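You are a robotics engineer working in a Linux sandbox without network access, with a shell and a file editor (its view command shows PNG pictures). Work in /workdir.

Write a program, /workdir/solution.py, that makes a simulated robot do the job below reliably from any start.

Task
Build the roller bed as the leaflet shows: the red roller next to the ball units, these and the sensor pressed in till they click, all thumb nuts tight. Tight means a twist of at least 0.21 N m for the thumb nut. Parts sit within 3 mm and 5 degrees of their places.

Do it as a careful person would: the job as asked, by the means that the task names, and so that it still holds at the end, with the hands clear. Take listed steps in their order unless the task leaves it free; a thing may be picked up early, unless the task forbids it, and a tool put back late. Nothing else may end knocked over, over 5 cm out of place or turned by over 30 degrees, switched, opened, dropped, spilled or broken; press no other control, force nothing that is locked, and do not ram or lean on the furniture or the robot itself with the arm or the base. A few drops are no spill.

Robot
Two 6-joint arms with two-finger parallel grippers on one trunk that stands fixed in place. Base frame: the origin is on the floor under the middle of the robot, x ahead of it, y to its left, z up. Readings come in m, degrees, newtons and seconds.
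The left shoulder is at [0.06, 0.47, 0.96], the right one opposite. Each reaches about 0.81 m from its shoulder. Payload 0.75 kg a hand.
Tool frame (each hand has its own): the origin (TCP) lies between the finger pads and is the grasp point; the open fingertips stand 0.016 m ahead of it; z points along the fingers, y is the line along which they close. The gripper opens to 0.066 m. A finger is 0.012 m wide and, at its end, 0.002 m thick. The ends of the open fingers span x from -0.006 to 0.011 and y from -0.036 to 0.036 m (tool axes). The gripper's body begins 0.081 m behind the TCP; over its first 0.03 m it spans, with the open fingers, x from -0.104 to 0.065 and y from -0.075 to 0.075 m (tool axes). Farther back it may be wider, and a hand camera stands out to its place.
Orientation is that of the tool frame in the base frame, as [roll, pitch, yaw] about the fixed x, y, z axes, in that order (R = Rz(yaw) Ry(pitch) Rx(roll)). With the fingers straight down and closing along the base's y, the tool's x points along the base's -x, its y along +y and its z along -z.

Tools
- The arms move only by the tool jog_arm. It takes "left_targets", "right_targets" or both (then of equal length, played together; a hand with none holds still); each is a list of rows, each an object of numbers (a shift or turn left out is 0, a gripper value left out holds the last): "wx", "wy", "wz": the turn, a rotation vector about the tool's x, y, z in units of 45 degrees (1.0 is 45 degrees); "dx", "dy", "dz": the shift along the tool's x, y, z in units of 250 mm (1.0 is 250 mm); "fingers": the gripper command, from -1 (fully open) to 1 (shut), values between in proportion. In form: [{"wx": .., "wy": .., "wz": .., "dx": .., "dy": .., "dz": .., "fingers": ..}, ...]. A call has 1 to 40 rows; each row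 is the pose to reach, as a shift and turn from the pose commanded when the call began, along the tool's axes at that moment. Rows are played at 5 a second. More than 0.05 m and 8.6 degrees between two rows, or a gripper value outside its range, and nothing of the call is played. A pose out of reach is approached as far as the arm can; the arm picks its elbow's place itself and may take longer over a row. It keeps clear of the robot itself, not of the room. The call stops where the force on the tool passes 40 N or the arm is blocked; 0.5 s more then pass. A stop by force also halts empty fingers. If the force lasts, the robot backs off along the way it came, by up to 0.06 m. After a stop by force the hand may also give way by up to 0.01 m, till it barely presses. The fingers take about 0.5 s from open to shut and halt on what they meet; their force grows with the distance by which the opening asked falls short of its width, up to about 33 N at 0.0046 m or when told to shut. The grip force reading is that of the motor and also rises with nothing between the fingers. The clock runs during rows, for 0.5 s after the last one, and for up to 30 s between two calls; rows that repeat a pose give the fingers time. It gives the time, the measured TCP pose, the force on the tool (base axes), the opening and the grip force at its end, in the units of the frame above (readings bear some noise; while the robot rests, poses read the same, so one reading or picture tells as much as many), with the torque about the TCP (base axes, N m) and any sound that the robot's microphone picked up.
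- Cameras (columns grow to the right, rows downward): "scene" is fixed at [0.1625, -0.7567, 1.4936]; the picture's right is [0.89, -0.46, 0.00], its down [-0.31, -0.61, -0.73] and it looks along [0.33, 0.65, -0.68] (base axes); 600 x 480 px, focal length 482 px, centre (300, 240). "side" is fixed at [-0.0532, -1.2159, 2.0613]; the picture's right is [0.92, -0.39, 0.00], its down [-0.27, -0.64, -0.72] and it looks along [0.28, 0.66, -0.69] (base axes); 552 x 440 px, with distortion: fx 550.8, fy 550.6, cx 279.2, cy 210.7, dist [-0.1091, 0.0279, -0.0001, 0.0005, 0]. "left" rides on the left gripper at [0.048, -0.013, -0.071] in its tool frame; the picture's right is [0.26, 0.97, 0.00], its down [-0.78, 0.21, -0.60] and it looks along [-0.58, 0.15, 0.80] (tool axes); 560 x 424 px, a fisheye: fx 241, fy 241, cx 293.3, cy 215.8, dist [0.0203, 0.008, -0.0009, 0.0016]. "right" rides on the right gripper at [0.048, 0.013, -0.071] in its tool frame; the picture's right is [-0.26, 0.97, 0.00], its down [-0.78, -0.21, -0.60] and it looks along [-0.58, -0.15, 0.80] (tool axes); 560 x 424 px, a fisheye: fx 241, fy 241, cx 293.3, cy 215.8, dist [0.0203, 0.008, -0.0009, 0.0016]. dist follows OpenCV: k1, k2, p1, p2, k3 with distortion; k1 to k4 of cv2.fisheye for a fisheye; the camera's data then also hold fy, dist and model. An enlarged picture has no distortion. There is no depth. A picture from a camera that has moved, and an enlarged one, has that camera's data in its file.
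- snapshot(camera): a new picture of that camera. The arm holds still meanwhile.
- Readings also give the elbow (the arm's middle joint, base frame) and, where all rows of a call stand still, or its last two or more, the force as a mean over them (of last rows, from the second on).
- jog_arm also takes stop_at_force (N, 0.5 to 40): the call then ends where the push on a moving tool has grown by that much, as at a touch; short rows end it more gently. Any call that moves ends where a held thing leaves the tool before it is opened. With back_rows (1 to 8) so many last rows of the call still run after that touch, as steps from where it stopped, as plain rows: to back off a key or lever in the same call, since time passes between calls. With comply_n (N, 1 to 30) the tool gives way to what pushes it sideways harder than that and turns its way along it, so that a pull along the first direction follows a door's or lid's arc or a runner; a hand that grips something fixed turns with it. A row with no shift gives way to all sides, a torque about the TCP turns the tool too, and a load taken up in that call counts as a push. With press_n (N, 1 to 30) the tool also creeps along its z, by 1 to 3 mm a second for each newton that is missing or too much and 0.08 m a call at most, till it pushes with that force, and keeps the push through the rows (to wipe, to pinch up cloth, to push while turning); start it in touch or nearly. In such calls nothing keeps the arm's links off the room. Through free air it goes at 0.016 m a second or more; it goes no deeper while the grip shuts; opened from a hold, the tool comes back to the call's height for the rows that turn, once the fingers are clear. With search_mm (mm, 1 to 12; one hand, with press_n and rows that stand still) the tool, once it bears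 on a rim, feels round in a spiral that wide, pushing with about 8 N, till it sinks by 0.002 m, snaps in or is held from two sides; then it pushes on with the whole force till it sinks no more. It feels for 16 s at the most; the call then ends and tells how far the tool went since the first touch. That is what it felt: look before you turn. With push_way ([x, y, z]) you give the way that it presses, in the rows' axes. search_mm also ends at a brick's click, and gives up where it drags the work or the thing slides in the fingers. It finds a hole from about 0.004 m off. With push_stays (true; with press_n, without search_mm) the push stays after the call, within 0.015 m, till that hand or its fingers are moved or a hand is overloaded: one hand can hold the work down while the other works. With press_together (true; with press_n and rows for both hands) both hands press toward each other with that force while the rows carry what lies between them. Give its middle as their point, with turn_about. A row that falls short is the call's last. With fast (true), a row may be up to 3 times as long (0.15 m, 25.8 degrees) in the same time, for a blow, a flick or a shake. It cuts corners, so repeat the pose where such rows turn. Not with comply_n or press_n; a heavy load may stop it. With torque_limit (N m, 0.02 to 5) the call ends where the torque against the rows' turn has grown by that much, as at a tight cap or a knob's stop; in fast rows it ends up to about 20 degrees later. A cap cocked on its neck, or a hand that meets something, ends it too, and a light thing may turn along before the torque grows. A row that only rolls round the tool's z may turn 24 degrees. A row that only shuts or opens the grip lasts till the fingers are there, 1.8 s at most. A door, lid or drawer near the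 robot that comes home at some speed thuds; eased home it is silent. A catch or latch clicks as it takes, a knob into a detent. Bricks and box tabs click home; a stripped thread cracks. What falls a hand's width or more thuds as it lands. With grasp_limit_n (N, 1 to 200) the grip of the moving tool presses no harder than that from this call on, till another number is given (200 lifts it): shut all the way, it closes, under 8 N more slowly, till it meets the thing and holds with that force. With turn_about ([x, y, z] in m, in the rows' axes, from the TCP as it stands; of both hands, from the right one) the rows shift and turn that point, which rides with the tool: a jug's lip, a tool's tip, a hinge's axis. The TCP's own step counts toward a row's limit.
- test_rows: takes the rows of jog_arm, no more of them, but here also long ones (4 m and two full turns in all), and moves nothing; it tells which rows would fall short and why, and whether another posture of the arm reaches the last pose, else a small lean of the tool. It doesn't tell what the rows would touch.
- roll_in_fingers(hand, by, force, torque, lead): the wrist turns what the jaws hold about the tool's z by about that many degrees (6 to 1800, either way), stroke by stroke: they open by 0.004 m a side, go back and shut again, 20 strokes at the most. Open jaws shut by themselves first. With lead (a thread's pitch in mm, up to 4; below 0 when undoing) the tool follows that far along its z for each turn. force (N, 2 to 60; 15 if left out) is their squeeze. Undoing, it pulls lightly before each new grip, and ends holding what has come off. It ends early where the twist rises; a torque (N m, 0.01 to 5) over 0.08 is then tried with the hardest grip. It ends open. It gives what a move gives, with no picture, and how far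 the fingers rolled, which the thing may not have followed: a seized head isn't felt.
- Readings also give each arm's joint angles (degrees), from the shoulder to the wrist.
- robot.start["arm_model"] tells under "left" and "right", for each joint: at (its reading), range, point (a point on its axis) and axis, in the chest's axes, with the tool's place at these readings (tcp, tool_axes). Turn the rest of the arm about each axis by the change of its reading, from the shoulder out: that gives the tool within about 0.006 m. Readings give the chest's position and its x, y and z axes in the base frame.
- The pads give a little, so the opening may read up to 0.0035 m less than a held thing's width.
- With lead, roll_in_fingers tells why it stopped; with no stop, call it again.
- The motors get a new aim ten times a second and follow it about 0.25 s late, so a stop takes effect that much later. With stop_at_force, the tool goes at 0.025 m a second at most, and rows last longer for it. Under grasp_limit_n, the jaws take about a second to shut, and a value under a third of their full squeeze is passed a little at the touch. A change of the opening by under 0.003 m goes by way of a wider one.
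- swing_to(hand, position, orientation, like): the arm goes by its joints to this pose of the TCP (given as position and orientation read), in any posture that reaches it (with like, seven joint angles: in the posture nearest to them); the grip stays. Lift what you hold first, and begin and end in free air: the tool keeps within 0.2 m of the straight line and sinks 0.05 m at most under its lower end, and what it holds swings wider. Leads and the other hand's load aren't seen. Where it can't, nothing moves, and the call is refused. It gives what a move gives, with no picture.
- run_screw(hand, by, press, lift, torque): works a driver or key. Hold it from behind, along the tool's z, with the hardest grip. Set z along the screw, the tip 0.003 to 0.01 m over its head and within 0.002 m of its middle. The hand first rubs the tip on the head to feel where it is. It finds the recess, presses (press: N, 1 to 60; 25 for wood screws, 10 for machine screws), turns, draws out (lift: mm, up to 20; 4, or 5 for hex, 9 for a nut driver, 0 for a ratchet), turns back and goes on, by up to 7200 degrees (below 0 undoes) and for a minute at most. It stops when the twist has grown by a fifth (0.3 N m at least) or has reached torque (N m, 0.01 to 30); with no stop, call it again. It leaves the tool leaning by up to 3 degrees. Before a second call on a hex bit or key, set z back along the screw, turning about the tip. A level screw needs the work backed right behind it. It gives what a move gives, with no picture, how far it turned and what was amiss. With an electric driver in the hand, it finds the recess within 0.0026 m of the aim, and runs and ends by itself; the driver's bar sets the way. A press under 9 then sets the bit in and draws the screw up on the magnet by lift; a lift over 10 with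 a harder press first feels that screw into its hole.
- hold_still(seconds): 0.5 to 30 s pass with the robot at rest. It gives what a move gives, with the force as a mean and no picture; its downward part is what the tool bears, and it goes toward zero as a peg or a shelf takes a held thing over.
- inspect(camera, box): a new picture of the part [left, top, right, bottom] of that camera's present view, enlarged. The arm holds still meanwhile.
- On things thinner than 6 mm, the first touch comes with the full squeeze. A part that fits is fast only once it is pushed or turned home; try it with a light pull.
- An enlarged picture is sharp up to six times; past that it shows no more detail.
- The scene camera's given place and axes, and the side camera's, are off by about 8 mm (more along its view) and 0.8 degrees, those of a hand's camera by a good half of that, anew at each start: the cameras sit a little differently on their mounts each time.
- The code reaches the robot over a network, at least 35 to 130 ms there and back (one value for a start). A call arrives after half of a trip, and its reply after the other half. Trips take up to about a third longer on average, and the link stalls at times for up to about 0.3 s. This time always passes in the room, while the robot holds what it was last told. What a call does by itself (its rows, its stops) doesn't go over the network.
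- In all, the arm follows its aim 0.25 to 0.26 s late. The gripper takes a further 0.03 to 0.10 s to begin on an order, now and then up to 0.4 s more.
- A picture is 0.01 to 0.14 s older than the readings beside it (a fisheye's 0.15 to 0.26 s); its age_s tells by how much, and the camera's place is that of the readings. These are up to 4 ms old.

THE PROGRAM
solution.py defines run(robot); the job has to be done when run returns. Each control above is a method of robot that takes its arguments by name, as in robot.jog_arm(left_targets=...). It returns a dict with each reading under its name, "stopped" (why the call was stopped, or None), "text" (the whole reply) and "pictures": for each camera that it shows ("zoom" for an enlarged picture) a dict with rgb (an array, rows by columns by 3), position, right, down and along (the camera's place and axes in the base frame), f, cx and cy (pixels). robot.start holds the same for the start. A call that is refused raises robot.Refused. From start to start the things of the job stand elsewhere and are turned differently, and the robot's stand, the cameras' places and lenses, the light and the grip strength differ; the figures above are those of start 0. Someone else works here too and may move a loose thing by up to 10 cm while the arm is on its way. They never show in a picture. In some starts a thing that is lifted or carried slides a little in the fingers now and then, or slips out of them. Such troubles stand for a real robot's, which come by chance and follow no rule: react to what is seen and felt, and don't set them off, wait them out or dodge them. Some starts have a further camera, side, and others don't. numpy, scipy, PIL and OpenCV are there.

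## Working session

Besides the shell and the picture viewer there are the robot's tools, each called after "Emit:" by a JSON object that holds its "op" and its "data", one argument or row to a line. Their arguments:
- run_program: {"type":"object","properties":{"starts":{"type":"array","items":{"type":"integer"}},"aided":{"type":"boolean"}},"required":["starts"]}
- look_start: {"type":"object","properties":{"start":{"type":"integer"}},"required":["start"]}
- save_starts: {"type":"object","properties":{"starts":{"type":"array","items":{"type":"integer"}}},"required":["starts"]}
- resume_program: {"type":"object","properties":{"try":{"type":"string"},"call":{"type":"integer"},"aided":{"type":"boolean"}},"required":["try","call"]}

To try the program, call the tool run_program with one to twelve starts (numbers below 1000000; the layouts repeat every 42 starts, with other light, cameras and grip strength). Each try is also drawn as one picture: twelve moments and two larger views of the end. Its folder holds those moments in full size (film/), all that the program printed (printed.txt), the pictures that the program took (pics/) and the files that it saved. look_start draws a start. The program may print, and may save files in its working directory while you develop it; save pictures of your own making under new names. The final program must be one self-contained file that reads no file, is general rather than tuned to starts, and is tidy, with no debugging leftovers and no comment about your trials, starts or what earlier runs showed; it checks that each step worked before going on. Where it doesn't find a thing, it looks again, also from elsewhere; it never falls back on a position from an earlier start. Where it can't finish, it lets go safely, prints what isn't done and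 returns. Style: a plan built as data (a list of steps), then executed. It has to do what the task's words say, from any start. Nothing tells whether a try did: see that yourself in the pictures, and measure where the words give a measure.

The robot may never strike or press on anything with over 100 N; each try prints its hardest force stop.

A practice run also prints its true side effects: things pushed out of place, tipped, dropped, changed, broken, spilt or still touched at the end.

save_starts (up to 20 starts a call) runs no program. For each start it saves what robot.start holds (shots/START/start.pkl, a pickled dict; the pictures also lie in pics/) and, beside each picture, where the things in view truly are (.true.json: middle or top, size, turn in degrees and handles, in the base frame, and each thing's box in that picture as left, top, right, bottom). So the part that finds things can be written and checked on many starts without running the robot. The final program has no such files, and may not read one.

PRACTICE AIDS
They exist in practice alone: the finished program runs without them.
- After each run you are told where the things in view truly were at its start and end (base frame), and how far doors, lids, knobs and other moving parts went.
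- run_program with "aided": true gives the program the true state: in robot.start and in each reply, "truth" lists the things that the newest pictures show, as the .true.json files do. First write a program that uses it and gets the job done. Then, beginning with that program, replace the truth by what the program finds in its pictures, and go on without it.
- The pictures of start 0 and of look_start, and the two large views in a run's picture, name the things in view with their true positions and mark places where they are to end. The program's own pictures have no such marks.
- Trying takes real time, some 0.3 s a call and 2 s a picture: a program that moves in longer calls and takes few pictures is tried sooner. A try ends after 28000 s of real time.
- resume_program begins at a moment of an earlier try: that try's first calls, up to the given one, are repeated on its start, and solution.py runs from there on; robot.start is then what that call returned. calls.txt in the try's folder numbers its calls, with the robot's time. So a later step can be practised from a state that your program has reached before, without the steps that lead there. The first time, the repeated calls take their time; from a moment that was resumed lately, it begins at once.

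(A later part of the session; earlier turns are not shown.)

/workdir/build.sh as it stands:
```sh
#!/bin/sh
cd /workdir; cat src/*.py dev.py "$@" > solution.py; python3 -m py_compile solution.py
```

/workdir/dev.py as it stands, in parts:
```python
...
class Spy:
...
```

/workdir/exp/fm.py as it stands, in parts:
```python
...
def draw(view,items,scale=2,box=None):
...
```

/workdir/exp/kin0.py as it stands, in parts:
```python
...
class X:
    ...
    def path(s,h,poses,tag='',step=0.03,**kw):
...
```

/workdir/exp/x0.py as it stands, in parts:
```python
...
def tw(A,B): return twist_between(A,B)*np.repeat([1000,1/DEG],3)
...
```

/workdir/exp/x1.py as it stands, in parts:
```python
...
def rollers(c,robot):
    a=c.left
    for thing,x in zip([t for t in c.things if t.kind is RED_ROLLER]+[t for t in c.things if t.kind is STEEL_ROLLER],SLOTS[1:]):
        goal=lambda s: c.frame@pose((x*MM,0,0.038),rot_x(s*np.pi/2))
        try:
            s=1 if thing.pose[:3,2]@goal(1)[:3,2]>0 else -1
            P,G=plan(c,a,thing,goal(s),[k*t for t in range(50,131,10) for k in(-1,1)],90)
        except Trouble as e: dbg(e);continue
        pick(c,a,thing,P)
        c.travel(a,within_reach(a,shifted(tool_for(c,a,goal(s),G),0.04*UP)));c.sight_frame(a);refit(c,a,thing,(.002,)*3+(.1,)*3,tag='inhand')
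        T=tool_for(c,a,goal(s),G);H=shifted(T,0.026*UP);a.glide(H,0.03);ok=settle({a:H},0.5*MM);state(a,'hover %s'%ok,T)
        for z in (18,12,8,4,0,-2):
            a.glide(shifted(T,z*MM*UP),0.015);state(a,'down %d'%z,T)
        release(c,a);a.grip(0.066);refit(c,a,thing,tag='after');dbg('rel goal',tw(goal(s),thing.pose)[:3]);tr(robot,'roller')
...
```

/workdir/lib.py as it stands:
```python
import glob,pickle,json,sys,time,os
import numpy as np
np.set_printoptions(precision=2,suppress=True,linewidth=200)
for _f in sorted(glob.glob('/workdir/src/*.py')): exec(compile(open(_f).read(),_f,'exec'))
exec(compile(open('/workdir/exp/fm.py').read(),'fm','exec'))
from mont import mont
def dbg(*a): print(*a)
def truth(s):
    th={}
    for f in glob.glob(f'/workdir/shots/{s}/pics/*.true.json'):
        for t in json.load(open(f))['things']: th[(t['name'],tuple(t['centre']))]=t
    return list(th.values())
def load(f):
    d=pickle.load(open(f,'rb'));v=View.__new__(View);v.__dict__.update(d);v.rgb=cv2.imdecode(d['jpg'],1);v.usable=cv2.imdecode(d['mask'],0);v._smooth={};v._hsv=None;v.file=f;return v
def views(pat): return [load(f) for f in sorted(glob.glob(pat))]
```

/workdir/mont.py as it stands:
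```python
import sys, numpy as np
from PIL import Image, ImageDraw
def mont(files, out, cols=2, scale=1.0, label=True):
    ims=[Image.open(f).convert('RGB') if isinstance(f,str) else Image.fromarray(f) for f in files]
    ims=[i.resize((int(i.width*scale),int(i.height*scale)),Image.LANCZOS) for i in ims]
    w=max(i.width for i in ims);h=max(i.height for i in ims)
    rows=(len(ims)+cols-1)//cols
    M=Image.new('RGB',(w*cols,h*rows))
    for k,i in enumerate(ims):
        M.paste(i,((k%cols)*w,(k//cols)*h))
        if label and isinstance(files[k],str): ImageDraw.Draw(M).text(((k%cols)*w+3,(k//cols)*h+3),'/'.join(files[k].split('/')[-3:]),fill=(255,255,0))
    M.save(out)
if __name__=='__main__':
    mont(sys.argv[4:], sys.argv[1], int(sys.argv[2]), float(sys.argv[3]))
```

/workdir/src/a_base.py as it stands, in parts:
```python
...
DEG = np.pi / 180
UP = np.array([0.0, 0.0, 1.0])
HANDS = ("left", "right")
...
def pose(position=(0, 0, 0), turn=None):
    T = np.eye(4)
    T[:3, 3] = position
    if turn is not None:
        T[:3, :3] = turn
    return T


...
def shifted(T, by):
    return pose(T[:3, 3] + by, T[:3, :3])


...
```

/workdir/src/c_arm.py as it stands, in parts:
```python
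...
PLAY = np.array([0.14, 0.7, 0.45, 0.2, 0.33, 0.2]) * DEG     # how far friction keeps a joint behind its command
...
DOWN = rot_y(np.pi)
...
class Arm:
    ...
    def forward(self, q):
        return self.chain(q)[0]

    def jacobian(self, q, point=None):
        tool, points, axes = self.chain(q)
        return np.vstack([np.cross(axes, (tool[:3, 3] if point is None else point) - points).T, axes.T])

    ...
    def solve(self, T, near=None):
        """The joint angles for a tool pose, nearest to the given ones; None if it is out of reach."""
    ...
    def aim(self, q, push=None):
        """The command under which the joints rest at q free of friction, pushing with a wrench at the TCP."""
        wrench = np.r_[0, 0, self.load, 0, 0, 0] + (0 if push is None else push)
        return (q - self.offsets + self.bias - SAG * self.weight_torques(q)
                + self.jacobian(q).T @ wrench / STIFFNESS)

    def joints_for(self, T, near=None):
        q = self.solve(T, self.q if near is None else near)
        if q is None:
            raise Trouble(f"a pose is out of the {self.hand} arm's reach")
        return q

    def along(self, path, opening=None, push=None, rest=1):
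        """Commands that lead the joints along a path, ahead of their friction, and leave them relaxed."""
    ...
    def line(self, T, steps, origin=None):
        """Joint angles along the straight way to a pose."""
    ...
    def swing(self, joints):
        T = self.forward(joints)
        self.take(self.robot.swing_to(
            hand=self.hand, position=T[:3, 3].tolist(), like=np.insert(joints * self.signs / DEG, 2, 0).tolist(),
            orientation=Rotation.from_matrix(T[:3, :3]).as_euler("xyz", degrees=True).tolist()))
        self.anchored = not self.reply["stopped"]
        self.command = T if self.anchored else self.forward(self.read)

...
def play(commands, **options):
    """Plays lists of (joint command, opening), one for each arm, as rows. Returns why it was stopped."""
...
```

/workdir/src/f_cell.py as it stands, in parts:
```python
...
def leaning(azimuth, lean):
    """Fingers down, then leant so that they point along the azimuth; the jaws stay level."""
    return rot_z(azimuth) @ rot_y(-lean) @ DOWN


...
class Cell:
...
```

```bash
cd /workdir && sed -i 's/,SLOTS\[1:\]):/,SLOTS[1:4]):/' exp/x1.py && ./build.sh exp/x0.py exp/x1.py && ./py mock.py 100 0
```

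```text
Traceback (most recent call last):
  File "/workdir/mock.py", line 48, in <module>
    ns=space(s);r=make(ns,s);ns['run'](r);print(s,'ok time %.0f calls %d pics %d'%(r.t,r.n,r.pics))
                             ~~~~~~~~~^^^
  File "/workdir/solution.py", line 1229, in run
    {16:pegs,0:pegs,58:rollers,100:nuts}[START](c,robot)
    ~~~~~~~~~~~~~~~~~~~~~~~~~~~~~~~~~~~~~~~~~~~^^^^^^^^^
  File "/workdir/solution.py", line 1224, in nuts
    play({a:a.along([at(g,dz) for g in np.linspace(90 if i else 0,-90,24)],push=np.r_[0,0,-3,0,0,0])});state(a,'turned',T)
                     ~~^^^^^^
  File "/workdir/solution.py", line 1219, in at
    def at(ang,dz): return a.joints_for(shifted(turned_about(T,ax,rot_z(ang*DEG)),dz*UP))
                           ~~~~~~~~~~~~^^^^^^^^^^^^^^^^^^^^^^^^^^^^^^^^^^^^^^^^^^^^^^^^^^
  File "/workdir/solution.py", line 526, in joints_for
    raise Trouble(f"a pose is out of the {self.hand} arm's reach")
sol.Trouble: a pose is out of the right arm's reach
```

Emit:
{"op": "run_program", "data": {
  "starts": [16,0,58,100],
  "aided": true
}}

```text
start 16: the program crashed; ended at 175 s after 116 calls; force stops 0; side effects: none; picture: runs/010_start16/film.png
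truly, at the start (base frame, m): steel roller middle [0.436, 0.541, 0.756], turned -71.0 degrees; steel roller middle [0.393, 0.381, 0.761], turned -88.0 degrees; steel roller middle [0.686, 0.275, 0.756], turned -41.0 degrees; steel roller middle [0.399, 0.231, 0.761], turned -88.0 degrees; brake roller middle [0.395, 0.331, 0.761], turned -88.0 degrees; guide rail middle [0.281, 0.028, 0.747], turned -93.0 degrees; guide rail middle [0.333, -0.001, 0.747], turned -90.0 degrees; ball unit middle [0.493, -0.224, 0.76], turned -69.0 degrees; ball unit middle [0.537, -0.336, 0.76], turned -69.0 degrees; pallet sensor middle [0.515, -0.28, 0.758], turned -69.0 degrees; thumb nut middle [0.457, -0.174, 0.749], turned -163.0 degrees; thumb nut middle [0.314, -0.234, 0.749], turned 125.0 degrees; thumb nut middle [0.286, -0.318, 0.749], turned 126.0 degrees; thumb nut middle [0.487, -0.423, 0.749], turned 135.0 degrees; roller rest middle [0.395, 0.331, 0.745], turned -88.0 degrees; nut board middle [0.483, -0.293, 0.748], turned -69.0 degrees
truly, at the end (base frame, m): steel roller middle [0.436, 0.541, 0.756], turned -71.0 degrees; steel roller middle [0.393, 0.381, 0.761], turned -88.0 degrees; steel roller middle [0.686, 0.275, 0.756], turned -41.0 degrees; steel roller middle [0.399, 0.231, 0.761], turned -88.0 degrees; brake roller middle [0.395, 0.331, 0.761], turned -88.0 degrees; guide rail middle [0.281, 0.028, 0.747], turned -93.0 degrees; guide rail middle [0.333, -0.001, 0.747], turned -90.0 degrees; ball unit middle [0.511, -0.12, 0.779], turned -72.0 degrees; ball unit middle [0.493, -0.223, 0.763], turned 152.0 degrees; pallet sensor middle [0.475, -0.12, 0.777], turned -45.0 degrees; thumb nut middle [0.456, -0.174, 0.749], turned -164.0 degrees; thumb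 nut middle [0.314, -0.234, 0.749], turned 125.0 degrees; thumb nut middle [0.286, -0.318, 0.749], turned 126.0 degrees; thumb nut middle [0.487, -0.423, 0.749], turned 135.0 degrees; nut board middle [0.482, -0.292, 0.748], turned -68.0 degrees; roller rest middle [0.395, 0.331, 0.745], turned -88.0 degrees
Traceback (most recent call last):
  File "solution.py", line 1229, in run
    {16:pegs,0:pegs,58:rollers,100:nuts}[START](c,robot)
    ~~~~~~~~~~~~~~~~~~~~~~~~~~~~~~~~~~~~~~~~~~~^^^^^^^^^
  File "solution.py", line 1176, in pegs
    c.travel(a,shifted(tool_for(c,a,goal(),G),0.03*UP));c.sight_frame(a);refit(c,a,thing,(.002,)*3+(.1,)*3,tag='inhand')
    ~~~~~~~~^^^^^^^^^^^^^^^^^^^^^^^^^^^^^^^^^^^^^^^^^^^
  File "solution.py", line 1054, in travel
    raise Trouble(f"the {arm.hand} arm was stopped on its way: {stopped}")
<run_path>.Trouble: the right arm was stopped on its way: stopped in row 9 (right hand): the held thing left the tool; the commanded pose is now the measured one

start 0: the program crashed; ended at 85 s after 46 calls; force stops 0; side effects: rb sensor is still touched; picture: runs/010_start0/film.png
truly, at the start (base frame, m): steel roller middle [0.46, 0.42, 0.761], turned -75.0 degrees; steel roller middle [0.473, 0.372, 0.761], turned -75.0 degrees; steel roller middle [0.498, 0.275, 0.761], turned -75.0 degrees; steel roller middle [0.678, 0.194, 0.756], turned 52.0 degrees; brake roller middle [0.485, 0.323, 0.761], turned -75.0 degrees; guide rail middle [0.385, -0.053, 0.747], turned -94.0 degrees; guide rail middle [0.457, -0.044, 0.747], turned -93.0 degrees; ball unit middle [0.617, -0.34, 0.76], turned -90.0 degrees; ball unit middle [0.616, -0.46, 0.76], turned -90.0 degrees; pallet sensor middle [0.616, -0.4, 0.758],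 turned -90.0 degrees; thumb nut middle [0.436, -0.266, 0.749], turned 23.0 degrees; thumb nut middle [0.562, -0.362, 0.764], turned -6.0 degrees; thumb nut middle [0.404, -0.34, 0.749], turned -97.0 degrees; thumb nut middle [0.462, -0.502, 0.749], turned 39.0 degrees; roller rest middle [0.485, 0.323, 0.745], turned -75.0 degrees
truly, at the end (base frame, m): steel roller middle [0.46, 0.42, 0.761], turned -75.0 degrees; steel roller middle [0.473, 0.372, 0.761], turned -75.0 degrees; steel roller middle [0.498, 0.275, 0.761], turned -75.0 degrees; steel roller middle [0.678, 0.194, 0.756], turned 52.0 degrees; brake roller middle [0.485, 0.323, 0.761], turned -75.0 degrees; guide rail middle [0.385, -0.053, 0.747], turned -94.0 degrees; guide rail middle [0.457, -0.044, 0.747], turned -93.0 degrees; ball unit middle [0.613, -0.34, 0.76], turned -91.0 degrees; ball unit middle [0.612, -0.46, 0.76], turned -90.0 degrees; pallet sensor middle [0.608, -0.401, 0.8], turned -91.0 degrees; thumb nut middle [0.436, -0.266, 0.749], turned 23.0 degrees; thumb nut middle [0.558, -0.363, 0.764], turned -6.0 degrees; thumb nut middle [0.404, -0.34, 0.749], turned -97.0 degrees; thumb nut middle [0.462, -0.502, 0.749], turned 39.0 degrees; nut board middle [0.577, -0.4, 0.748], turned -91.0 degrees; roller rest middle [0.485, 0.323, 0.745], turned -75.0 degrees
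Traceback (most recent call last):
  File "solution.py", line 1229, in run
    {16:pegs,0:pegs,58:rollers,100:nuts}[START](c,robot)
    ~~~~~~~~~~~~~~~~~~~~~~~~~~~~~~~~~~~~~~~~~~~^^^^^^^^^
  File "solution.py", line 1176, in pegs
    c.travel(a,shifted(tool_for(c,a,goal(),G),0.03*UP));c.sight_frame(a);refit(c,a,thing,(.002,)*3+(.1,)*3,tag='inhand')
    ~~~~~~~~^^^^^^^^^^^^^^^^^^^^^^^^^^^^^^^^^^^^^^^^^^^
  File "solution.py", line 1049, in travel
    path = self.way_to(arm, T, max(arm.opening, opening or 0))
  File "solution.py", line 1027, in way_to
    q_ends = [arm.q, arm.joints_for(T)]
                     ~~~~~~~~~~~~~~^^^
  File "solution.py", line 526, in joints_for
    raise Trouble(f"a pose is out of the {self.hand} arm's reach")
<run_path>.Trouble: a pose is out of the right arm's reach

start 58: the program ran to its end; ended at 197 s after 122 calls; force stops 0; side effects: none; picture: runs/010_start58/film.png
truly, at the start (base frame, m): steel roller middle [0.436, 0.541, 0.756], turned -71.0 degrees; steel roller middle [0.393, 0.381, 0.761], turned -88.0 degrees; steel roller middle [0.686, 0.275, 0.756], turned -41.0 degrees; steel roller middle [0.399, 0.231, 0.761], turned -88.0 degrees; brake roller middle [0.395, 0.331, 0.761], turned -88.0 degrees; guide rail middle [0.281, 0.028, 0.747], turned -93.0 degrees; guide rail middle [0.333, -0.001, 0.747], turned -90.0 degrees; ball unit middle [0.493, -0.224, 0.76], turned -69.0 degrees; ball unit middle [0.537, -0.336, 0.76], turned -69.0 degrees; pallet sensor middle [0.515, -0.28, 0.758], turned -69.0 degrees; thumb nut middle [0.457, -0.174, 0.749], turned -163.0 degrees; thumb nut middle [0.314, -0.234, 0.749], turned 125.0 degrees; thumb nut middle [0.286, -0.318, 0.749], turned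 126.0 degrees; thumb nut middle [0.487, -0.423, 0.749], turned 135.0 degrees; roller rest middle [0.395, 0.331, 0.745], turned -88.0 degrees; nut board middle [0.483, -0.293, 0.748], turned -69.0 degrees
truly, at the end (base frame, m): steel roller middle [0.476, 0.04, 0.778], turned -90.0 degrees; steel roller middle [0.476, 0.092, 0.778], turned -90.0 degrees; steel roller middle [0.686, 0.275, 0.756], turned -41.0 degrees; steel roller middle [0.399, 0.231, 0.761], turned -88.0 degrees; brake roller middle [0.475, -0.012, 0.778], turned -90.0 degrees; guide rail middle [0.281, 0.028, 0.747], turned -93.0 degrees; guide rail middle [0.333, -0.001, 0.747], turned -90.0 degrees; ball unit middle [0.493, -0.224, 0.76], turned -69.0 degrees; ball unit middle [0.537, -0.336, 0.76], turned -69.0 degrees; pallet sensor middle [0.515, -0.28, 0.758], turned -69.0 degrees; thumb nut middle [0.457, -0.174, 0.749], turned -163.0 degrees; thumb nut middle [0.314, -0.234, 0.749], turned 125.0 degrees; thumb nut middle [0.286, -0.318, 0.749], turned 126.0 degrees; thumb nut middle [0.487, -0.423, 0.749], turned 135.0 degrees; roller rest middle [0.395, 0.331, 0.745], turned -88.0 degrees; leaflet middle [0.803, -0.059, 0.873], turned -99.0 degrees

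start 100: the program crashed; ended at 63 s after 32 calls; force stops 0; side effects: none; picture: runs/010_start100/film.png
truly, at the start (base frame, m): steel roller middle [0.436, 0.541, 0.756], turned -71.0 degrees; steel roller middle [0.393, 0.381, 0.761], turned -88.0 degrees; steel roller middle [0.686, 0.275, 0.756], turned -41.0 degrees; steel roller middle [0.399, 0.231, 0.761], turned -88.0 degrees; brake roller middle [0.395, 0.331, 0.761], turned -88.0 degrees; guide rail middle [0.281, 0.028, 0.747], turned -93.0 degrees; guide rail middle [0.333, -0.001, 0.747], turned -90.0 degrees; ball unit middle [0.493, -0.224, 0.76], turned -69.0 degrees; ball unit middle [0.537, -0.336, 0.76], turned -69.0 degrees; pallet sensor middle [0.515, -0.28, 0.758], turned -69.0 degrees; thumb nut middle [0.457, -0.174, 0.749], turned -163.0 degrees; thumb nut middle [0.314, -0.234, 0.749], turned 125.0 degrees; thumb nut middle [0.286, -0.318, 0.749], turned 126.0 degrees; thumb nut middle [0.487, -0.423, 0.749], turned 135.0 degrees; nut board middle [0.483, -0.293, 0.748], turned -69.0 degrees; roller rest middle [0.395, 0.331, 0.745], turned -88.0 degrees
truly, at the end (base frame, m): steel roller middle [0.436, 0.541, 0.756], turned -71.0 degrees; steel roller middle [0.393, 0.381, 0.761], turned -88.0 degrees; steel roller middle [0.686, 0.275, 0.756], turned -41.0 degrees; steel roller middle [0.399, 0.231, 0.761], turned -88.0 degrees; brake roller middle [0.395, 0.331, 0.761], turned -88.0 degrees; guide rail middle [0.281, 0.028, 0.747], turned -93.0 degrees; guide rail middle [0.333, -0.001, 0.747], turned -90.0 degrees; ball unit middle [0.493, -0.224, 0.76], turned -69.0 degrees; ball unit middle [0.537, -0.336, 0.76], turned -69.0 degrees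; pallet sensor middle [0.515, -0.28, 0.758], turned -69.0 degrees; thumb nut middle [0.457, -0.174, 0.749], turned -163.0 degrees; thumb nut middle [0.314, -0.234, 0.749], turned 125.0 degrees; thumb nut middle [0.286, -0.318, 0.749], turned 126.0 degrees; thumb nut middle [0.487, -0.423, 0.749], turned 135.0 degrees; roller rest middle [0.395, 0.331, 0.745], turned -88.0 degrees; nut board middle [0.483, -0.293, 0.748], turned -69.0 degrees
Traceback (most recent call last):
  File "solution.py", line 1229, in run
    {16:pegs,0:pegs,58:rollers,100:nuts}[START](c,robot)
    ~~~~~~~~~~~~~~~~~~~~~~~~~~~~~~~~~~~~~~~~~~~^^^^^^^^^
  File "solution.py", line 1205, in nuts
    P,G=plan(c,a,thing,goal(),[0]);P=P@pose((0.0038 if y<0 else 0,0,0));pick(c,a,thing,P)
        ~~~~^^^^^^^^^^^^^^^^^^^^^^
  File "solution.py", line 1150, in plan
    if o[0]>99: raise Trouble('no plan')
                ^^^^^^^^^^^^^^^^^^^^^^^^
<run_path>.Trouble: no plan
```

```bash
cd /workdir && cat > lg <<'EOF'
#!/bin/sh
# lg run start [grep -v pattern]
grep -v -E "${3:-NOTHING}" /workdir/runs/$1_start$2/log.txt | sed -E 's/ +/ /g; s/\[ /[/g; s/ \]/]/g; s/\. / /g; s/\.\]/]/g'
EOF
chmod +x lg; ./lg 010 16 | tail -n +17 | sed 's/ M \[[^]]*\]//'; ./lg 010 58 | tail -n +18 | head -19| sed 's/ M \[[^]]*\]//'; ./lg 010 0 | tail -n 6
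```

```text
[31 58 5] left [0.09 -0.22 0.13 -1.07 -2.45 -4.03] [4 0.47 -0.87 1.61 7.59 -2.02] [481.5 17.81 739.61] [2 8 3 26 2 1 1 2 2 2 1 1 2 2 1]
[32 62 6] plan sensor cost 0.83 theta 0 rooms 3.5 4.5
[34 68 6] refit sensor score 0.29 140 [2.91 -0.4 3.54 5.69 -6.55 0.21]
[41 76 6] at grasp [0.46 -0.05 0.62 0.07 -0.1 0.06] F [-2.5 -0.3 -0.8] open 28.1 0.1
[42 78 6] shut [0.75 -0.71 0.94 -0.08 -0.17 0.02] F [-0.95 -0.75 0.02] open 16.8 33.4
[44 80 6] lifted F [-2.1 -0.7 -1] open 16.5 33.3
[45 80 6] inhand sensor score 0.90 83 [1.07 -0.4 -4.91 -3.02 8.13 0.5]
[47 83 6] sight right doubt 1.6 score 0.75 n 702 [1]
[48 83 6] inhand sensor score 0.88 82 [0.05 0.07 -0.1 -0.29 -0.22 0]
[52 89 6] hover True [0.02 -0.06 13.49 0.09 -0.1 0.03] F [-1.4 -2 -0.7] open 16.5 33.2
[54 90 6] down 9 [1.32 1.21 10.66 0.37 -0.45 0.01] F [2.3 2 -0.2] open 16.5 33.3
[55 92 6] down 7 [-0.23 -0.24 7.92 0.1 -0.1 0] F [-0.4 -2 0] open 16.5 33.1
[56 93 6] down 5 [-0.01 -0.57 6.24 0.05 -0.07 -0.02] F [1.6 2.4 -0.8] open 16.2 33.6
[57 95 7] down 3 [0.47 -0.18 4.03 0.02 -0.09 -0.01] F [-0.2 1.2 -0.8] open 16.2 32.8
[58 96 7] down 1 [-0.01 -0.37 1.98 0.19 -0.19 -0.09] F [0 -0.5 -0.2] open 16.2 33.1
[59 98 7] push 5 [-0.13 -0.5 1.5 0.12 -0.03 0.12] F [-2.6 -1.8 2.1] open 16.2 33.2
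[60 99 7] SOUND heard: snap
[60 99 7] push 10 [0.32 0 0.32 -0.09 -0.16 0.09] F [2.8 3.2 7.1] open 16.2 32.7
[61 101 7] push 15 [0.33 -0.16 0.37 0.05 -0.1 0.16] F [5.6 5.1 13.1] open 16.5 33.3
[62 102 7] push 20 [0.45 -0.18 0.28 0.04 -0.11 -0.12] F [4.5 3.2 19.7] open 16.5 33.1
[63 104 7] push 25 [0.45 -0.23 0.27 -0.06 -0.21 0.17] F [2 1.2 25.4] open 16.5 33.2
[64 105 7] push 30 [0.49 -0.26 0.13 0 -0.04 0.06] F [0 0 28.9] open 16.5 32.8
[65 105 7] pushed sensor score 0.93 83 [-0.1 -0.1 0.19 -0.14 0.63 -0]
[65 105 7] rel goal [0.41 -0.36 0.32 -0.36 0.51 -44.74]
[67 108 7] released F [-0.44 -0.86 -0.58] open 25.4 0.1
[70 111 7] after sensor score 0.92 141 [0.06 -0.15 0.12 -0.26 -0.27 0]
[70 111 7] rel goal [0.32 -0.19 0.21 -0.4 0.12 -44.69]
[70 111 7] TRUTH [([0.475, -0.12, 0.777], -45.0, 0)]
[70 111 8] plan ball unit cost 1.08 theta 0 rooms 2.8 3.5
[72 115 8] refit ball unit score 0.23 139 [2.01 -3.99 0.32 -4.55 -4.51 -0]
[75 119 8] at grasp [-0 0.5 0.42 0 -0.08 0.18] F [-1.2 -0.1 -0.5] open 34.3 0.2
[76 120 8] shut [0.89 -1.38 0.87 0.09 0.03 -0.11] F [-1.95 -2.05 -0.11] open 22.4 33.1
[78 124 8] lifted F [4.6 4 -2.6] open 22.4 32.9
[79 124 8] inhand ball unit score 0.71 135 [4.64 1.86 -2.32 3.94 0.07 0.27]
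[81 127 8] sight right doubt 1.7 score 0.87 n 258 [4]
[82 127 8] inhand ball unit score 0.68 136 [0.05 0.01 -0.86 -0.74 0.6 0]
[88 135 8] hover True [0.04 -0.24 13.05 0.07 -0.08 -0.05] F [1.3 0.4 -1.9] open 22.4 32.5
[90 137 8] down 9 [1.42 0.7 13.11 0.31 -0.35 0.04] F [-2 -0.8 -0.6] open 22.4 33.6
[91 138 8] down 7 [0.02 -0.61 8.43 0.04 -0.08 -0.01] F [-5.8 -4.5 -1.1] open 22.4 33.0
[92 140 8] down 5 [1.8 1.02 9.39 0.39 -0.46 -0.06] F [-1.8 -1.9 -1.2] open 22.4 32.8
[93 142 8] down 3 [0.65 0.03 6.18 0.06 -0.07 -0.05] F [-9.3 -6.2 -0.3] open 22.4 33.5
[94 143 8] down 1 [2.36 0.64 6.06 0.34 -0.39 -0.09] F [-10.8 -9.7 -0.9] open 22.4 33.1
[95 145 8] push 5 [1.18 -0.6 5.93 0.05 -0.05 -0.15] F [1.2 0.6 1.3] open 22.4 32.7
[96 146 8] push 10 [0.6 -0.69 2.1 0.11 -0.14 -0.03] F [-1.7 -2.1 1.5] open 22.4 32.9
[97 148 8] SOUND heard: snap
[97 148 8] push 15 [0.78 -0.22 -3.22 0.1 0.05 0] F [-3.7 -2.9 5.9] open 22.4 33.6
[98 149 8] push 20 [0.99 -0.29 -3.33 0.14 -0.01 -0.01] F [-6.4 -6.5 18] open 22.4 33.3
[99 151 8] push 25 [0.99 -0.35 -4.01 0.13 -0.02 -0.16] F [4 3.2 22.4] open 22.4 32.9
[100 152 8] push 30 [0.54 -0.74 -6.41 0.18 0.02 -0.13] F [0.6 -0.7 25.6] open 22.4 32.2
[101 152 9] pushed ball unit score 0.57 96 [-3.29 -0.58 -0.45 -3.36 11.87 0.07]
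[101 152 9] rel goal [-2.76 -1.22 -6.86 -10.49 8.06 -74.65]
[103 155 9] released F [6.31 5.41 -0.68] open 31.4 0.0
[106 158 9] after ball unit score 0.60 111 [2.9 -4.66 -1.37 -10 -5.77 2.39]
[106 158 9] rel goal [-0.01 -5.44 -8.47 -15.3 -3.54 -73.33]
[106 158 9] TRUTH [([0.511, -0.12, 0.779], -72.0, 0), ([0.537, -0.336, 0.76], -69.0, 0)]
[106 158 10] plan ball unit cost 0.99 theta 0 rooms 2.8 3.5
[108 164 10] refit ball unit score 0.27 131 [-1.35 -2.08 -0.7 -5.95 2.55 0.03]
[111 168 10] at grasp [0.05 -0.52 1.39 0.04 0 0.04] F [-0.2 0.2 -0.4] open 33.7 0.1
[112 169 10] shut [0.36 -2.09 1.54 -0.05 -0.02 -0.05] F [4.76 1.24 0.09] open 22.8 33.3
[114 172 10] lifted F [5 2 -2.1] open 22.8 32.8
[115 172 10] inhand ball unit score 0.21 145 [-5.7 1.21 2.63 -2.91 10.36 -0.91]
[116 175 10] STOPPED jog_arm stopped in row 9 (right hand): the held thing left the tool; the commanded pose is now the measured one
[32 63 5] plan red roller cost 1.61 theta -90 rooms 8.1 18.3
[34 67 5] refit red roller score 0.85 153 [6.45 -1.49 1.87 -0.02 0.57 0.24]
[37 71 5] at grasp [0.52 -0.13 -0.13 -0.1 -0.15 -0.1] F [1.7 -1.2 -1.6] open 41.0 0.0
[38 72 5] shut [0.47 -0.47 0.06 -0.11 -0.18 -0.28] F [4.14 -1.83 0.13] open 31.0 29.0
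[40 75 5] lifted F [-1.1 0.1 -2.7] open 31.0 28.7
[41 75 5] inhand red roller score 0.95 110 [0.83 -0.26 -0.38 -0.01 0.07 -0.23]
[43 80 5] sight left doubt 1.9 score 0.88 n 322 [2]
[44 80 5] inhand red roller score 0.92 109 [-0.04 -0.06 0.18 0 0.17 -0.03]
[51 90 5] hover False [-0.71 0.75 23.94 0.11 0.12 -0.03] F [4.5 -4.3 -2.5] open 31.0 29.3
[52 91 5] down 18 [0.86 -0.78 21.52 -0.35 -0.34 0.01] F [-0.4 0.1 -1.4] open 31.0 29.0
[53 93 5] down 12 [0.46 -2.08 18.66 -0.55 -0.43 -0.11] F [-8.4 6.1 0.9] open 31.0 28.4
[54 95 5] down 8 [0.4 -2.12 16.94 -0.5 -0.73 -0.7] F [-8.8 8.8 4.6] open 31.0 28.7
[55 97 5] down 4 [0.65 -2.1 16.72 -0.76 -0.69 -0.64] F [-8.3 9.9 11.2] open 31.0 28.7
[56 99 5] down 0 [0.66 -1.96 16.67 -0.88 -0.58 -0.72] F [-2.4 4.9 14.8] open 31.0 28.9
[57 101 5] down -2 [0.67 -2.34 16.86 -0.65 -0.61 -0.65] F [-17.8 19.3 13] open 31.0 29.1
[58 103 5] released F [2.53 -2.05 -1.59] open 38.0 0.3
[61 106 5] after red roller score 0.83 150 [-1.65 2.35 -14.05 0.04 2.46 0.29]
[61 106 5] rel goal [-0.93 -0.07 2.85]
[61 106 5] TRUTH [([0.436, 0.541, 0.756], -71.0, 0), ([0.393, 0.381, 0.761], -88.0, 0), ([0.686, 0.275, 0.756], -41.0, 0), ([0.399, 0.231, 0.761], -88.0, 0), ([0.475, -0.012, 0.778], -90.0, 23)]
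[32 65 5] plan sensor cost 0.71 theta 5 rooms 19.1 4.1
[34 70 6] refit sensor score 0.58 142 [-5.17 0.42 -5.58 1.58 14.14 0.02]
[42 81 6] at grasp [1.35 0.78 3.53 -0.1 -0.3 -0.04] F [13 1.3 8.1] M [-0.09 0.27 0] open 27.9 0.1
[43 82 6] shut [2.17 -0.49 5.47 -0.21 -0.24 -0.16] F [-16.27 -1.76 1.57] M [0.03 -0.17 -0.01] open 16.7 33.0
[45 85 6] lifted F [-7 -0.1 -2.2] M [-0.03 -0.13 -0.02] open 16.7 33.4
[46 85 6] inhand sensor score 0.49 82 [2.16 -3.11 2.17 -10.78 -6.63 2.73]
```

```bash
cd /workdir && cat > show.py <<'EOF'
"""show.py out cols size pattern... : kept views with their fitted outlines"""
from lib import *
out,cols,size=sys.argv[1],int(sys.argv[2]),int(sys.argv[3]);ims=[]
for p in sys.argv[4:]:
    r,s,n=p.split(':')
    for k in n.split(','):
        for v in views(f'runs/{r}_start{s}/v/'+(('%03d_*'%int(k)) if k.isdigit() else f'*_{k}*')):
            it=[(globals()[k].shape,T) for k,T in getattr(v,'items',[])]
            im=draw(v,it if not os.environ.get('RAW') else [],size/v.rgb.shape[1]);cv2.putText(im,s+' '+os.path.basename(v.file)[:-4]+' c%d'%v.call,(3,12),0,0.4,(255,255,0));ims.append(im)
mont(ims,out,cols)
EOF
./py show.py tmp/a.png 5 300 010:16:refit,inhand,hover,after 010:58:inhand 2>&1 | tail -3; ./lg 010 58 | grep -E "hover|down (12|8|0)" | sed 's/ M \[[^]]*\].*//'
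```

```text
[51 90 5] hover False [-0.71 0.75 23.94 0.11 0.12 -0.03] F [4.5 -4.3 -2.5]
[53 93 5] down 12 [0.46 -2.08 18.66 -0.55 -0.43 -0.11] F [-8.4 6.1 0.9]
[54 95 5] down 8 [0.4 -2.12 16.94 -0.5 -0.73 -0.7] F [-8.8 8.8 4.6]
[56 99 5] down 0 [0.66 -1.96 16.67 -0.88 -0.58 -0.72] F [-2.4 4.9 14.8]
[80 138 6] hover False [-0.33 -0.05 26.91 -0.11 0.07 0.06] F [-2 1.9 -1.8]
[82 141 6] down 12 [-0.07 -1.47 14.39 -0.06 -0.02 -0.07] F [-8 7.2 -1.5]
[83 143 6] down 8 [0.11 -0.8 10 -0.28 -0.12 -0.18] F [-1.8 2 -1.8]
[85 146 6] down 0 [0.73 0.05 3.34 -0.12 -0.02 0.05] F [-9.6 8 -0.9]
[112 182 7] hover False [0.7 -0.12 27.64 -0.17 -0.27 0.03] F [5.3 -4.6 -2.7]
[114 186 7] down 12 [0.53 -0.8 15.19 -0.3 -0.26 0.15] F [4.9 -4.6 -1.6]
[115 188 7] down 8 [0.39 -0.92 10.85 -0.3 -0.33 -0.04] F [0.2 -0.5 -1.3]
[117 191 7] down 0 [0.34 -0.54 5.04 -0.38 -0.25 0.04] F [-7.8 7.4 -1.6]
```

View /workdir/tmp/a.png

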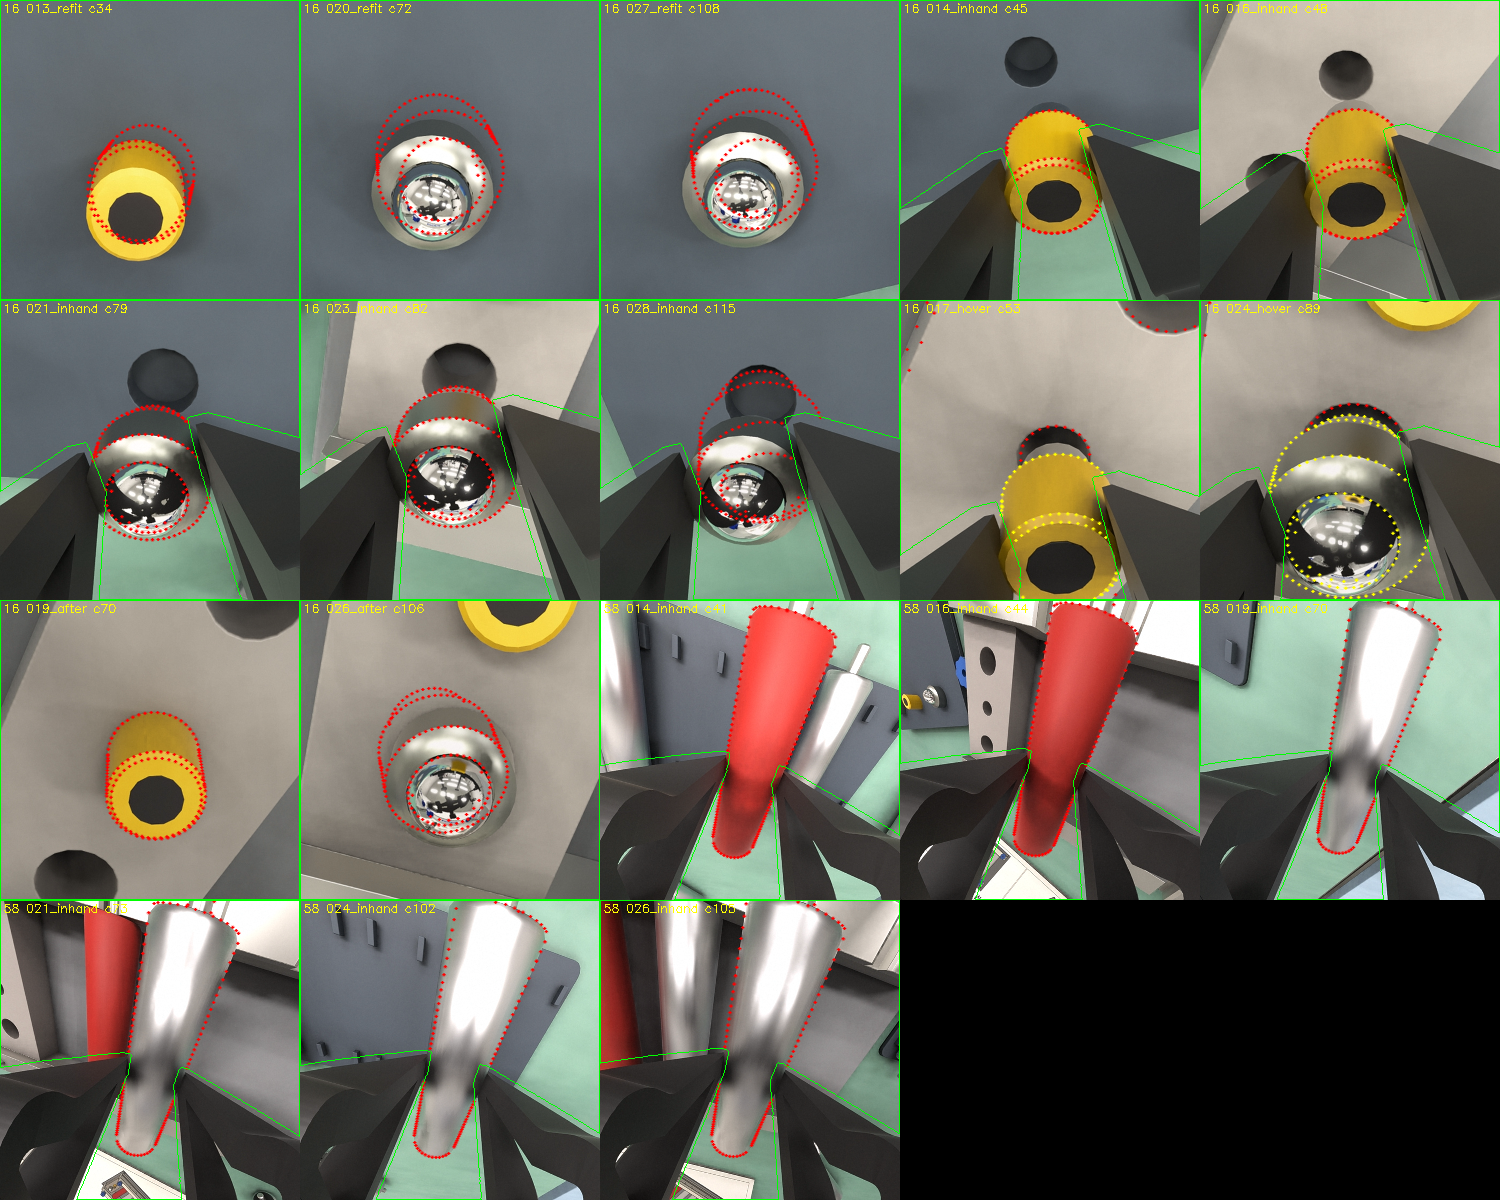

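```bash
cd /workdir && cat > exp/x2.py <<'EOF'
def run(robot):
    robot=Spy(robot);c=Cell(robot);log=[]
    for a in c.arms: a.swing(a.aim(a.solve(pose(a.shoulder+(0.26,0,0.06),DOWN))))
    def dith(a,q,amps,hp):
        return [(a.aim(q)+PLAY*m*(-1)**i*np.array([1,1,-1,1,1,1]),None) for i,m in enumerate(amps) for _ in range(hp)]+[(a.aim(q),None)]
    S={'lead':lambda a,q:a.along([q]),'lead3':lambda a,q:a.along([q],rest=3),
       'd1':lambda a,q:dith(a,q,np.linspace(3,0.8,12),1),'d2':lambda a,q:dith(a,q,np.linspace(1.6,0.7,6),2),'d2b':lambda a,q:dith(a,q,np.linspace(2.2,1.0,8),2),'d3':lambda a,q:dith(a,q,np.linspace(1.3,0.8,4),3)}
    for pi,(r,lean) in enumerate(((0.45,0),(0.66,30))):
        for name,f in S.items():
            T={a:pose(a.shoulder+(r,0,-0.08),leaning(0,lean*DEG)) for a in c.arms}
            play({a:a.along(a.line(T[a],12),rest=2) for a in c.arms})
            for k in range(10):
                q={a:a.joints_for(shifted(T[a],-0.003*(k+1)*UP)) for a in c.arms};q0={a:a.q for a in c.arms}
                play({a:f(a,q[a]) for a in c.arms})
                for a in c.arms: log.append(dict(pose=pi,name=name,hand=a.hand,q0=q0[a],q=q[a],got=a.q,aim=a.aim(q[a]),e=tw(a.forward(q[a]),a.tool),tau=a.jacobian(a.q).T@np.r_[a.force,a.torque]))
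        for k in range(12):
            q={a:a.joints_for(T[a])+(-1)**k*np.array([1,1.5,-1.5,1,1,1])*DEG*(1 if k<6 else np.array([1,1,-1,-1,-1,1])) for a in c.arms};q0={a:a.q for a in c.arms}
            play({a:[(a.aim(q0[a]+(q[a]-q0[a])*min(1,i/6)),None) for i in range(1,10)] for a in c.arms})
            for a in c.arms: log.append(dict(pose=pi,name='raw',hand=a.hand,q0=q0[a],q=q[a],got=a.q,aim=a.aim(q[a]),e=tw(a.forward(q[a]),a.tool),tau=a.jacobian(a.q).T@np.r_[a.force,a.torque]))
    pickle.dump(log,open('log.pkl','wb'))
EOF
./build.sh exp/x0.py exp/x2.py && ./py mock.py 0
cat > exp/a6.py <<'EOF'
from lib import *
for f in sorted(glob.glob('runs/%s_start*/log.pkl'%sys.argv[1])):
  L=pickle.load(open(f,'rb'));print(f)
  for p in (0,1):
    for n in dict.fromkeys(l['name'] for l in L):
        X=[[l for l in L if l['pose']==p and l['name']==n and l['hand']==h] for h in HANDS]
        e=np.array([[l['e'][:3] for l in x] for x in X]);d=np.array([[(l['got']-l['q'])/DEG for l in x] for x in X])
        if n=='raw':
            s=np.array([[np.sign(l['q']-l['q0']) for l in x] for x in X]);t=np.array([[l['tau'] for l in x] for x in X])
            for i in(0,1): print(p,'raw play',-(d*s)[i].mean(0),'mean',d[i].mean(0),'sd',((d[i]-d[i].mean(0))*s[i]).std(0),'tau',(t*s)[i].mean(0))
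        else: print(p,'%-5s'%n,'mean',e.mean((0,1)),'sd',np.sqrt(e.var(1).mean(0)),'joint mean',d.mean((0,1)),'sd',np.sqrt(d.var(1).mean(0)))
EOF
```

```text
0 ok time 433 calls 158 pics 0
```

Emit:
{"op": "run_program", "data": {
  "starts": [0],
  "aided": true
}}

```text
start 0: the program ran to its end; ended at 439 s after 158 calls; force stops 0; side effects: none; picture: runs/011_start0/film.png
truly, at the start (base frame, m): steel roller middle [0.46, 0.42, 0.761], turned -75.0 degrees; steel roller middle [0.473, 0.372, 0.761], turned -75.0 degrees; steel roller middle [0.498, 0.275, 0.761], turned -75.0 degrees; steel roller middle [0.678, 0.194, 0.756], turned 52.0 degrees; brake roller middle [0.485, 0.323, 0.761], turned -75.0 degrees; guide rail middle [0.385, -0.053, 0.747], turned -94.0 degrees; guide rail middle [0.457, -0.044, 0.747], turned -93.0 degrees; ball unit middle [0.617, -0.34, 0.76], turned -90.0 degrees; ball unit middle [0.616, -0.46, 0.76], turned -90.0 degrees; pallet sensor middle [0.616, -0.4, 0.758], turned -90.0 degrees; thumb nut middle [0.436, -0.266, 0.749], turned 23.0 degrees; thumb nut middle [0.562, -0.362, 0.764], turned -6.0 degrees; thumb nut middle [0.404, -0.34, 0.749], turned -97.0 degrees; thumb nut middle [0.462, -0.502, 0.749], turned 39.0 degrees; roller rest middle [0.485, 0.323, 0.745], turned -75.0 degrees
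truly, at the end (base frame, m): steel roller middle [0.46, 0.42, 0.761], turned -75.0 degrees; steel roller middle [0.473, 0.372, 0.761], turned -75.0 degrees; steel roller middle [0.498, 0.275, 0.761], turned -75.0 degrees; steel roller middle [0.678, 0.194, 0.756], turned 52.0 degrees; brake roller middle [0.485, 0.323, 0.761], turned -75.0 degrees; guide rail middle [0.385, -0.053, 0.747], turned -94.0 degrees; guide rail middle [0.457, -0.044, 0.747], turned -93.0 degrees; ball unit middle [0.617, -0.34, 0.76], turned -90.0 degrees; ball unit middle [0.616, -0.46, 0.76], turned -90.0 degrees; pallet sensor middle [0.616, -0.4, 0.758], turned -90.0 degrees; thumb nut middle [0.436, -0.266, 0.749], turned 23.0 degrees; thumb nut middle [0.562, -0.362, 0.764], turned -6.0 degrees; thumb nut middle [0.404, -0.34, 0.749], turned -97.0 degrees; thumb nut middle [0.462, -0.502, 0.749], turned 39.0 degrees; nut board middle [0.581, -0.399, 0.748], turned -90.0 degrees; roller rest middle [0.485, 0.323, 0.745], turned -75.0 degrees
```

```bash
cd /workdir && ./py exp/a6.py 011
```

```text
runs/011_start0/log.pkl
0 lead  mean [ 0.1  -0.12  0.69] sd [0.38 0.32 0.89] joint mean [-0.01 -0.1   0.02 -0.02 -0.02 -0.02] sd [0.01 0.11 0.14 0.11 0.2  0.11]
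0 lead3 mean [-0.11 -0.14  0.01] sd [0.67 0.31 0.56] joint mean [-0.    0.03 -0.05 -0.04  0.1   0.01] sd [0.03 0.1  0.19 0.09 0.15 0.11]
0 d1    mean [ 0.71 -0.11  0.04] sd [0.67 0.43 0.86] joint mean [ 0.    0.1  -0.19 -0.04  0.06 -0.04] sd [0.06 0.1  0.11 0.11 0.15 0.11]
0 d2    mean [ 0.94 -0.3   0.44] sd [0.7  0.43 0.8 ] joint mean [-0.01  0.08 -0.23 -0.06  0.08 -0.06] sd [0.06 0.14 0.17 0.08 0.11 0.13]
0 d2b   mean [ 1.13 -0.32  0.29] sd [0.85 0.57 0.62] joint mean [-0.02  0.13 -0.28 -0.05  0.09 -0.03] sd [0.06 0.13 0.14 0.1  0.12 0.14]
0 d3    mean [ 1.23 -0.36  0.19] sd [0.73 0.48 0.59] joint mean [-0.01  0.14 -0.29 -0.08  0.06 -0.08] sd [0.06 0.11 0.16 0.08 0.16 0.15]
0 raw play [0.18 0.77 0.35 0.16 0.11 0.14] mean [ 0.03  0.29 -0.43 -0.05  0.18  0.04] sd [0.07 0.16 0.18 0.11 0.16 0.08] tau [-0.09 -0.77 -1.36 -0.04  0.52 -0.02]
0 raw play [0.14 0.85 0.38 0.13 0.09 0.14] mean [ 0.01  0.31 -0.43 -0.02  0.25 -0.08] sd [0.07 0.16 0.17 0.13 0.19 0.08] tau [-0.08 -0.83 -1.64 -0.07  0.61 -0.01]
1 lead  mean [0.89 0.19 3.68] sd [0.87 0.32 1.16] joint mean [ 0.03 -0.08 -0.54 -0.07  0.5   0.06] sd [0.03 0.16 0.31 0.13 0.2  0.13]
1 lead3 mean [0.57 0.2  1.96] sd [0.52 0.36 1.79] joint mean [ 0.01  0.03 -0.44  0.02  0.42  0.01] sd [0.01 0.14 0.23 0.15 0.25 0.13]
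1 d1    mean [ 0.86  0.35 -0.43] sd [0.88 0.55 1.99] joint mean [ 0.04  0.36 -0.65 -0.02  0.42 -0.  ] sd [0.05 0.14 0.2  0.14 0.22 0.12]
1 d2    mean [ 1.07  0.07 -0.13] sd [0.89 0.43 1.7 ] joint mean [ 0.01  0.34 -0.63 -0.03  0.34  0.04] sd [0.04 0.14 0.31 0.14 0.25 0.14]
1 d2b   mean [ 1.01 -0.22 -0.12] sd [0.46 0.89 1.6 ] joint mean [ 0.01  0.34 -0.67 -0.11  0.4   0.05] sd [0.07 0.15 0.17 0.17 0.14 0.19]
1 d3    mean [ 1.18 -0.03  0.3 ] sd [0.8  0.81 1.95] joint mean [ 0.01  0.35 -0.76 -0.07  0.47  0.04] sd [0.07 0.13 0.22 0.23 0.19 0.24]
1 raw play [0.11 1.   0.16 0.15 0.02 0.11] mean [ 0.05  0.62 -1.04 -0.05  0.61  0.  ] sd [0.07 0.34 0.3  0.09 0.21 0.11] tau [-0.09 -0.85 -1.56 -0.03  0.91 -0.03]
1 raw play [ 0.07  0.99  0.23  0.03 -0.    0.  ] mean [ 0.01  0.51 -0.81  0.    0.51 -0.04] sd [0.05 0.3  0.37 0.16 0.29 0.17] tau [-0.1  -0.88 -1.78 -0.04  1.04 -0.  ]
```

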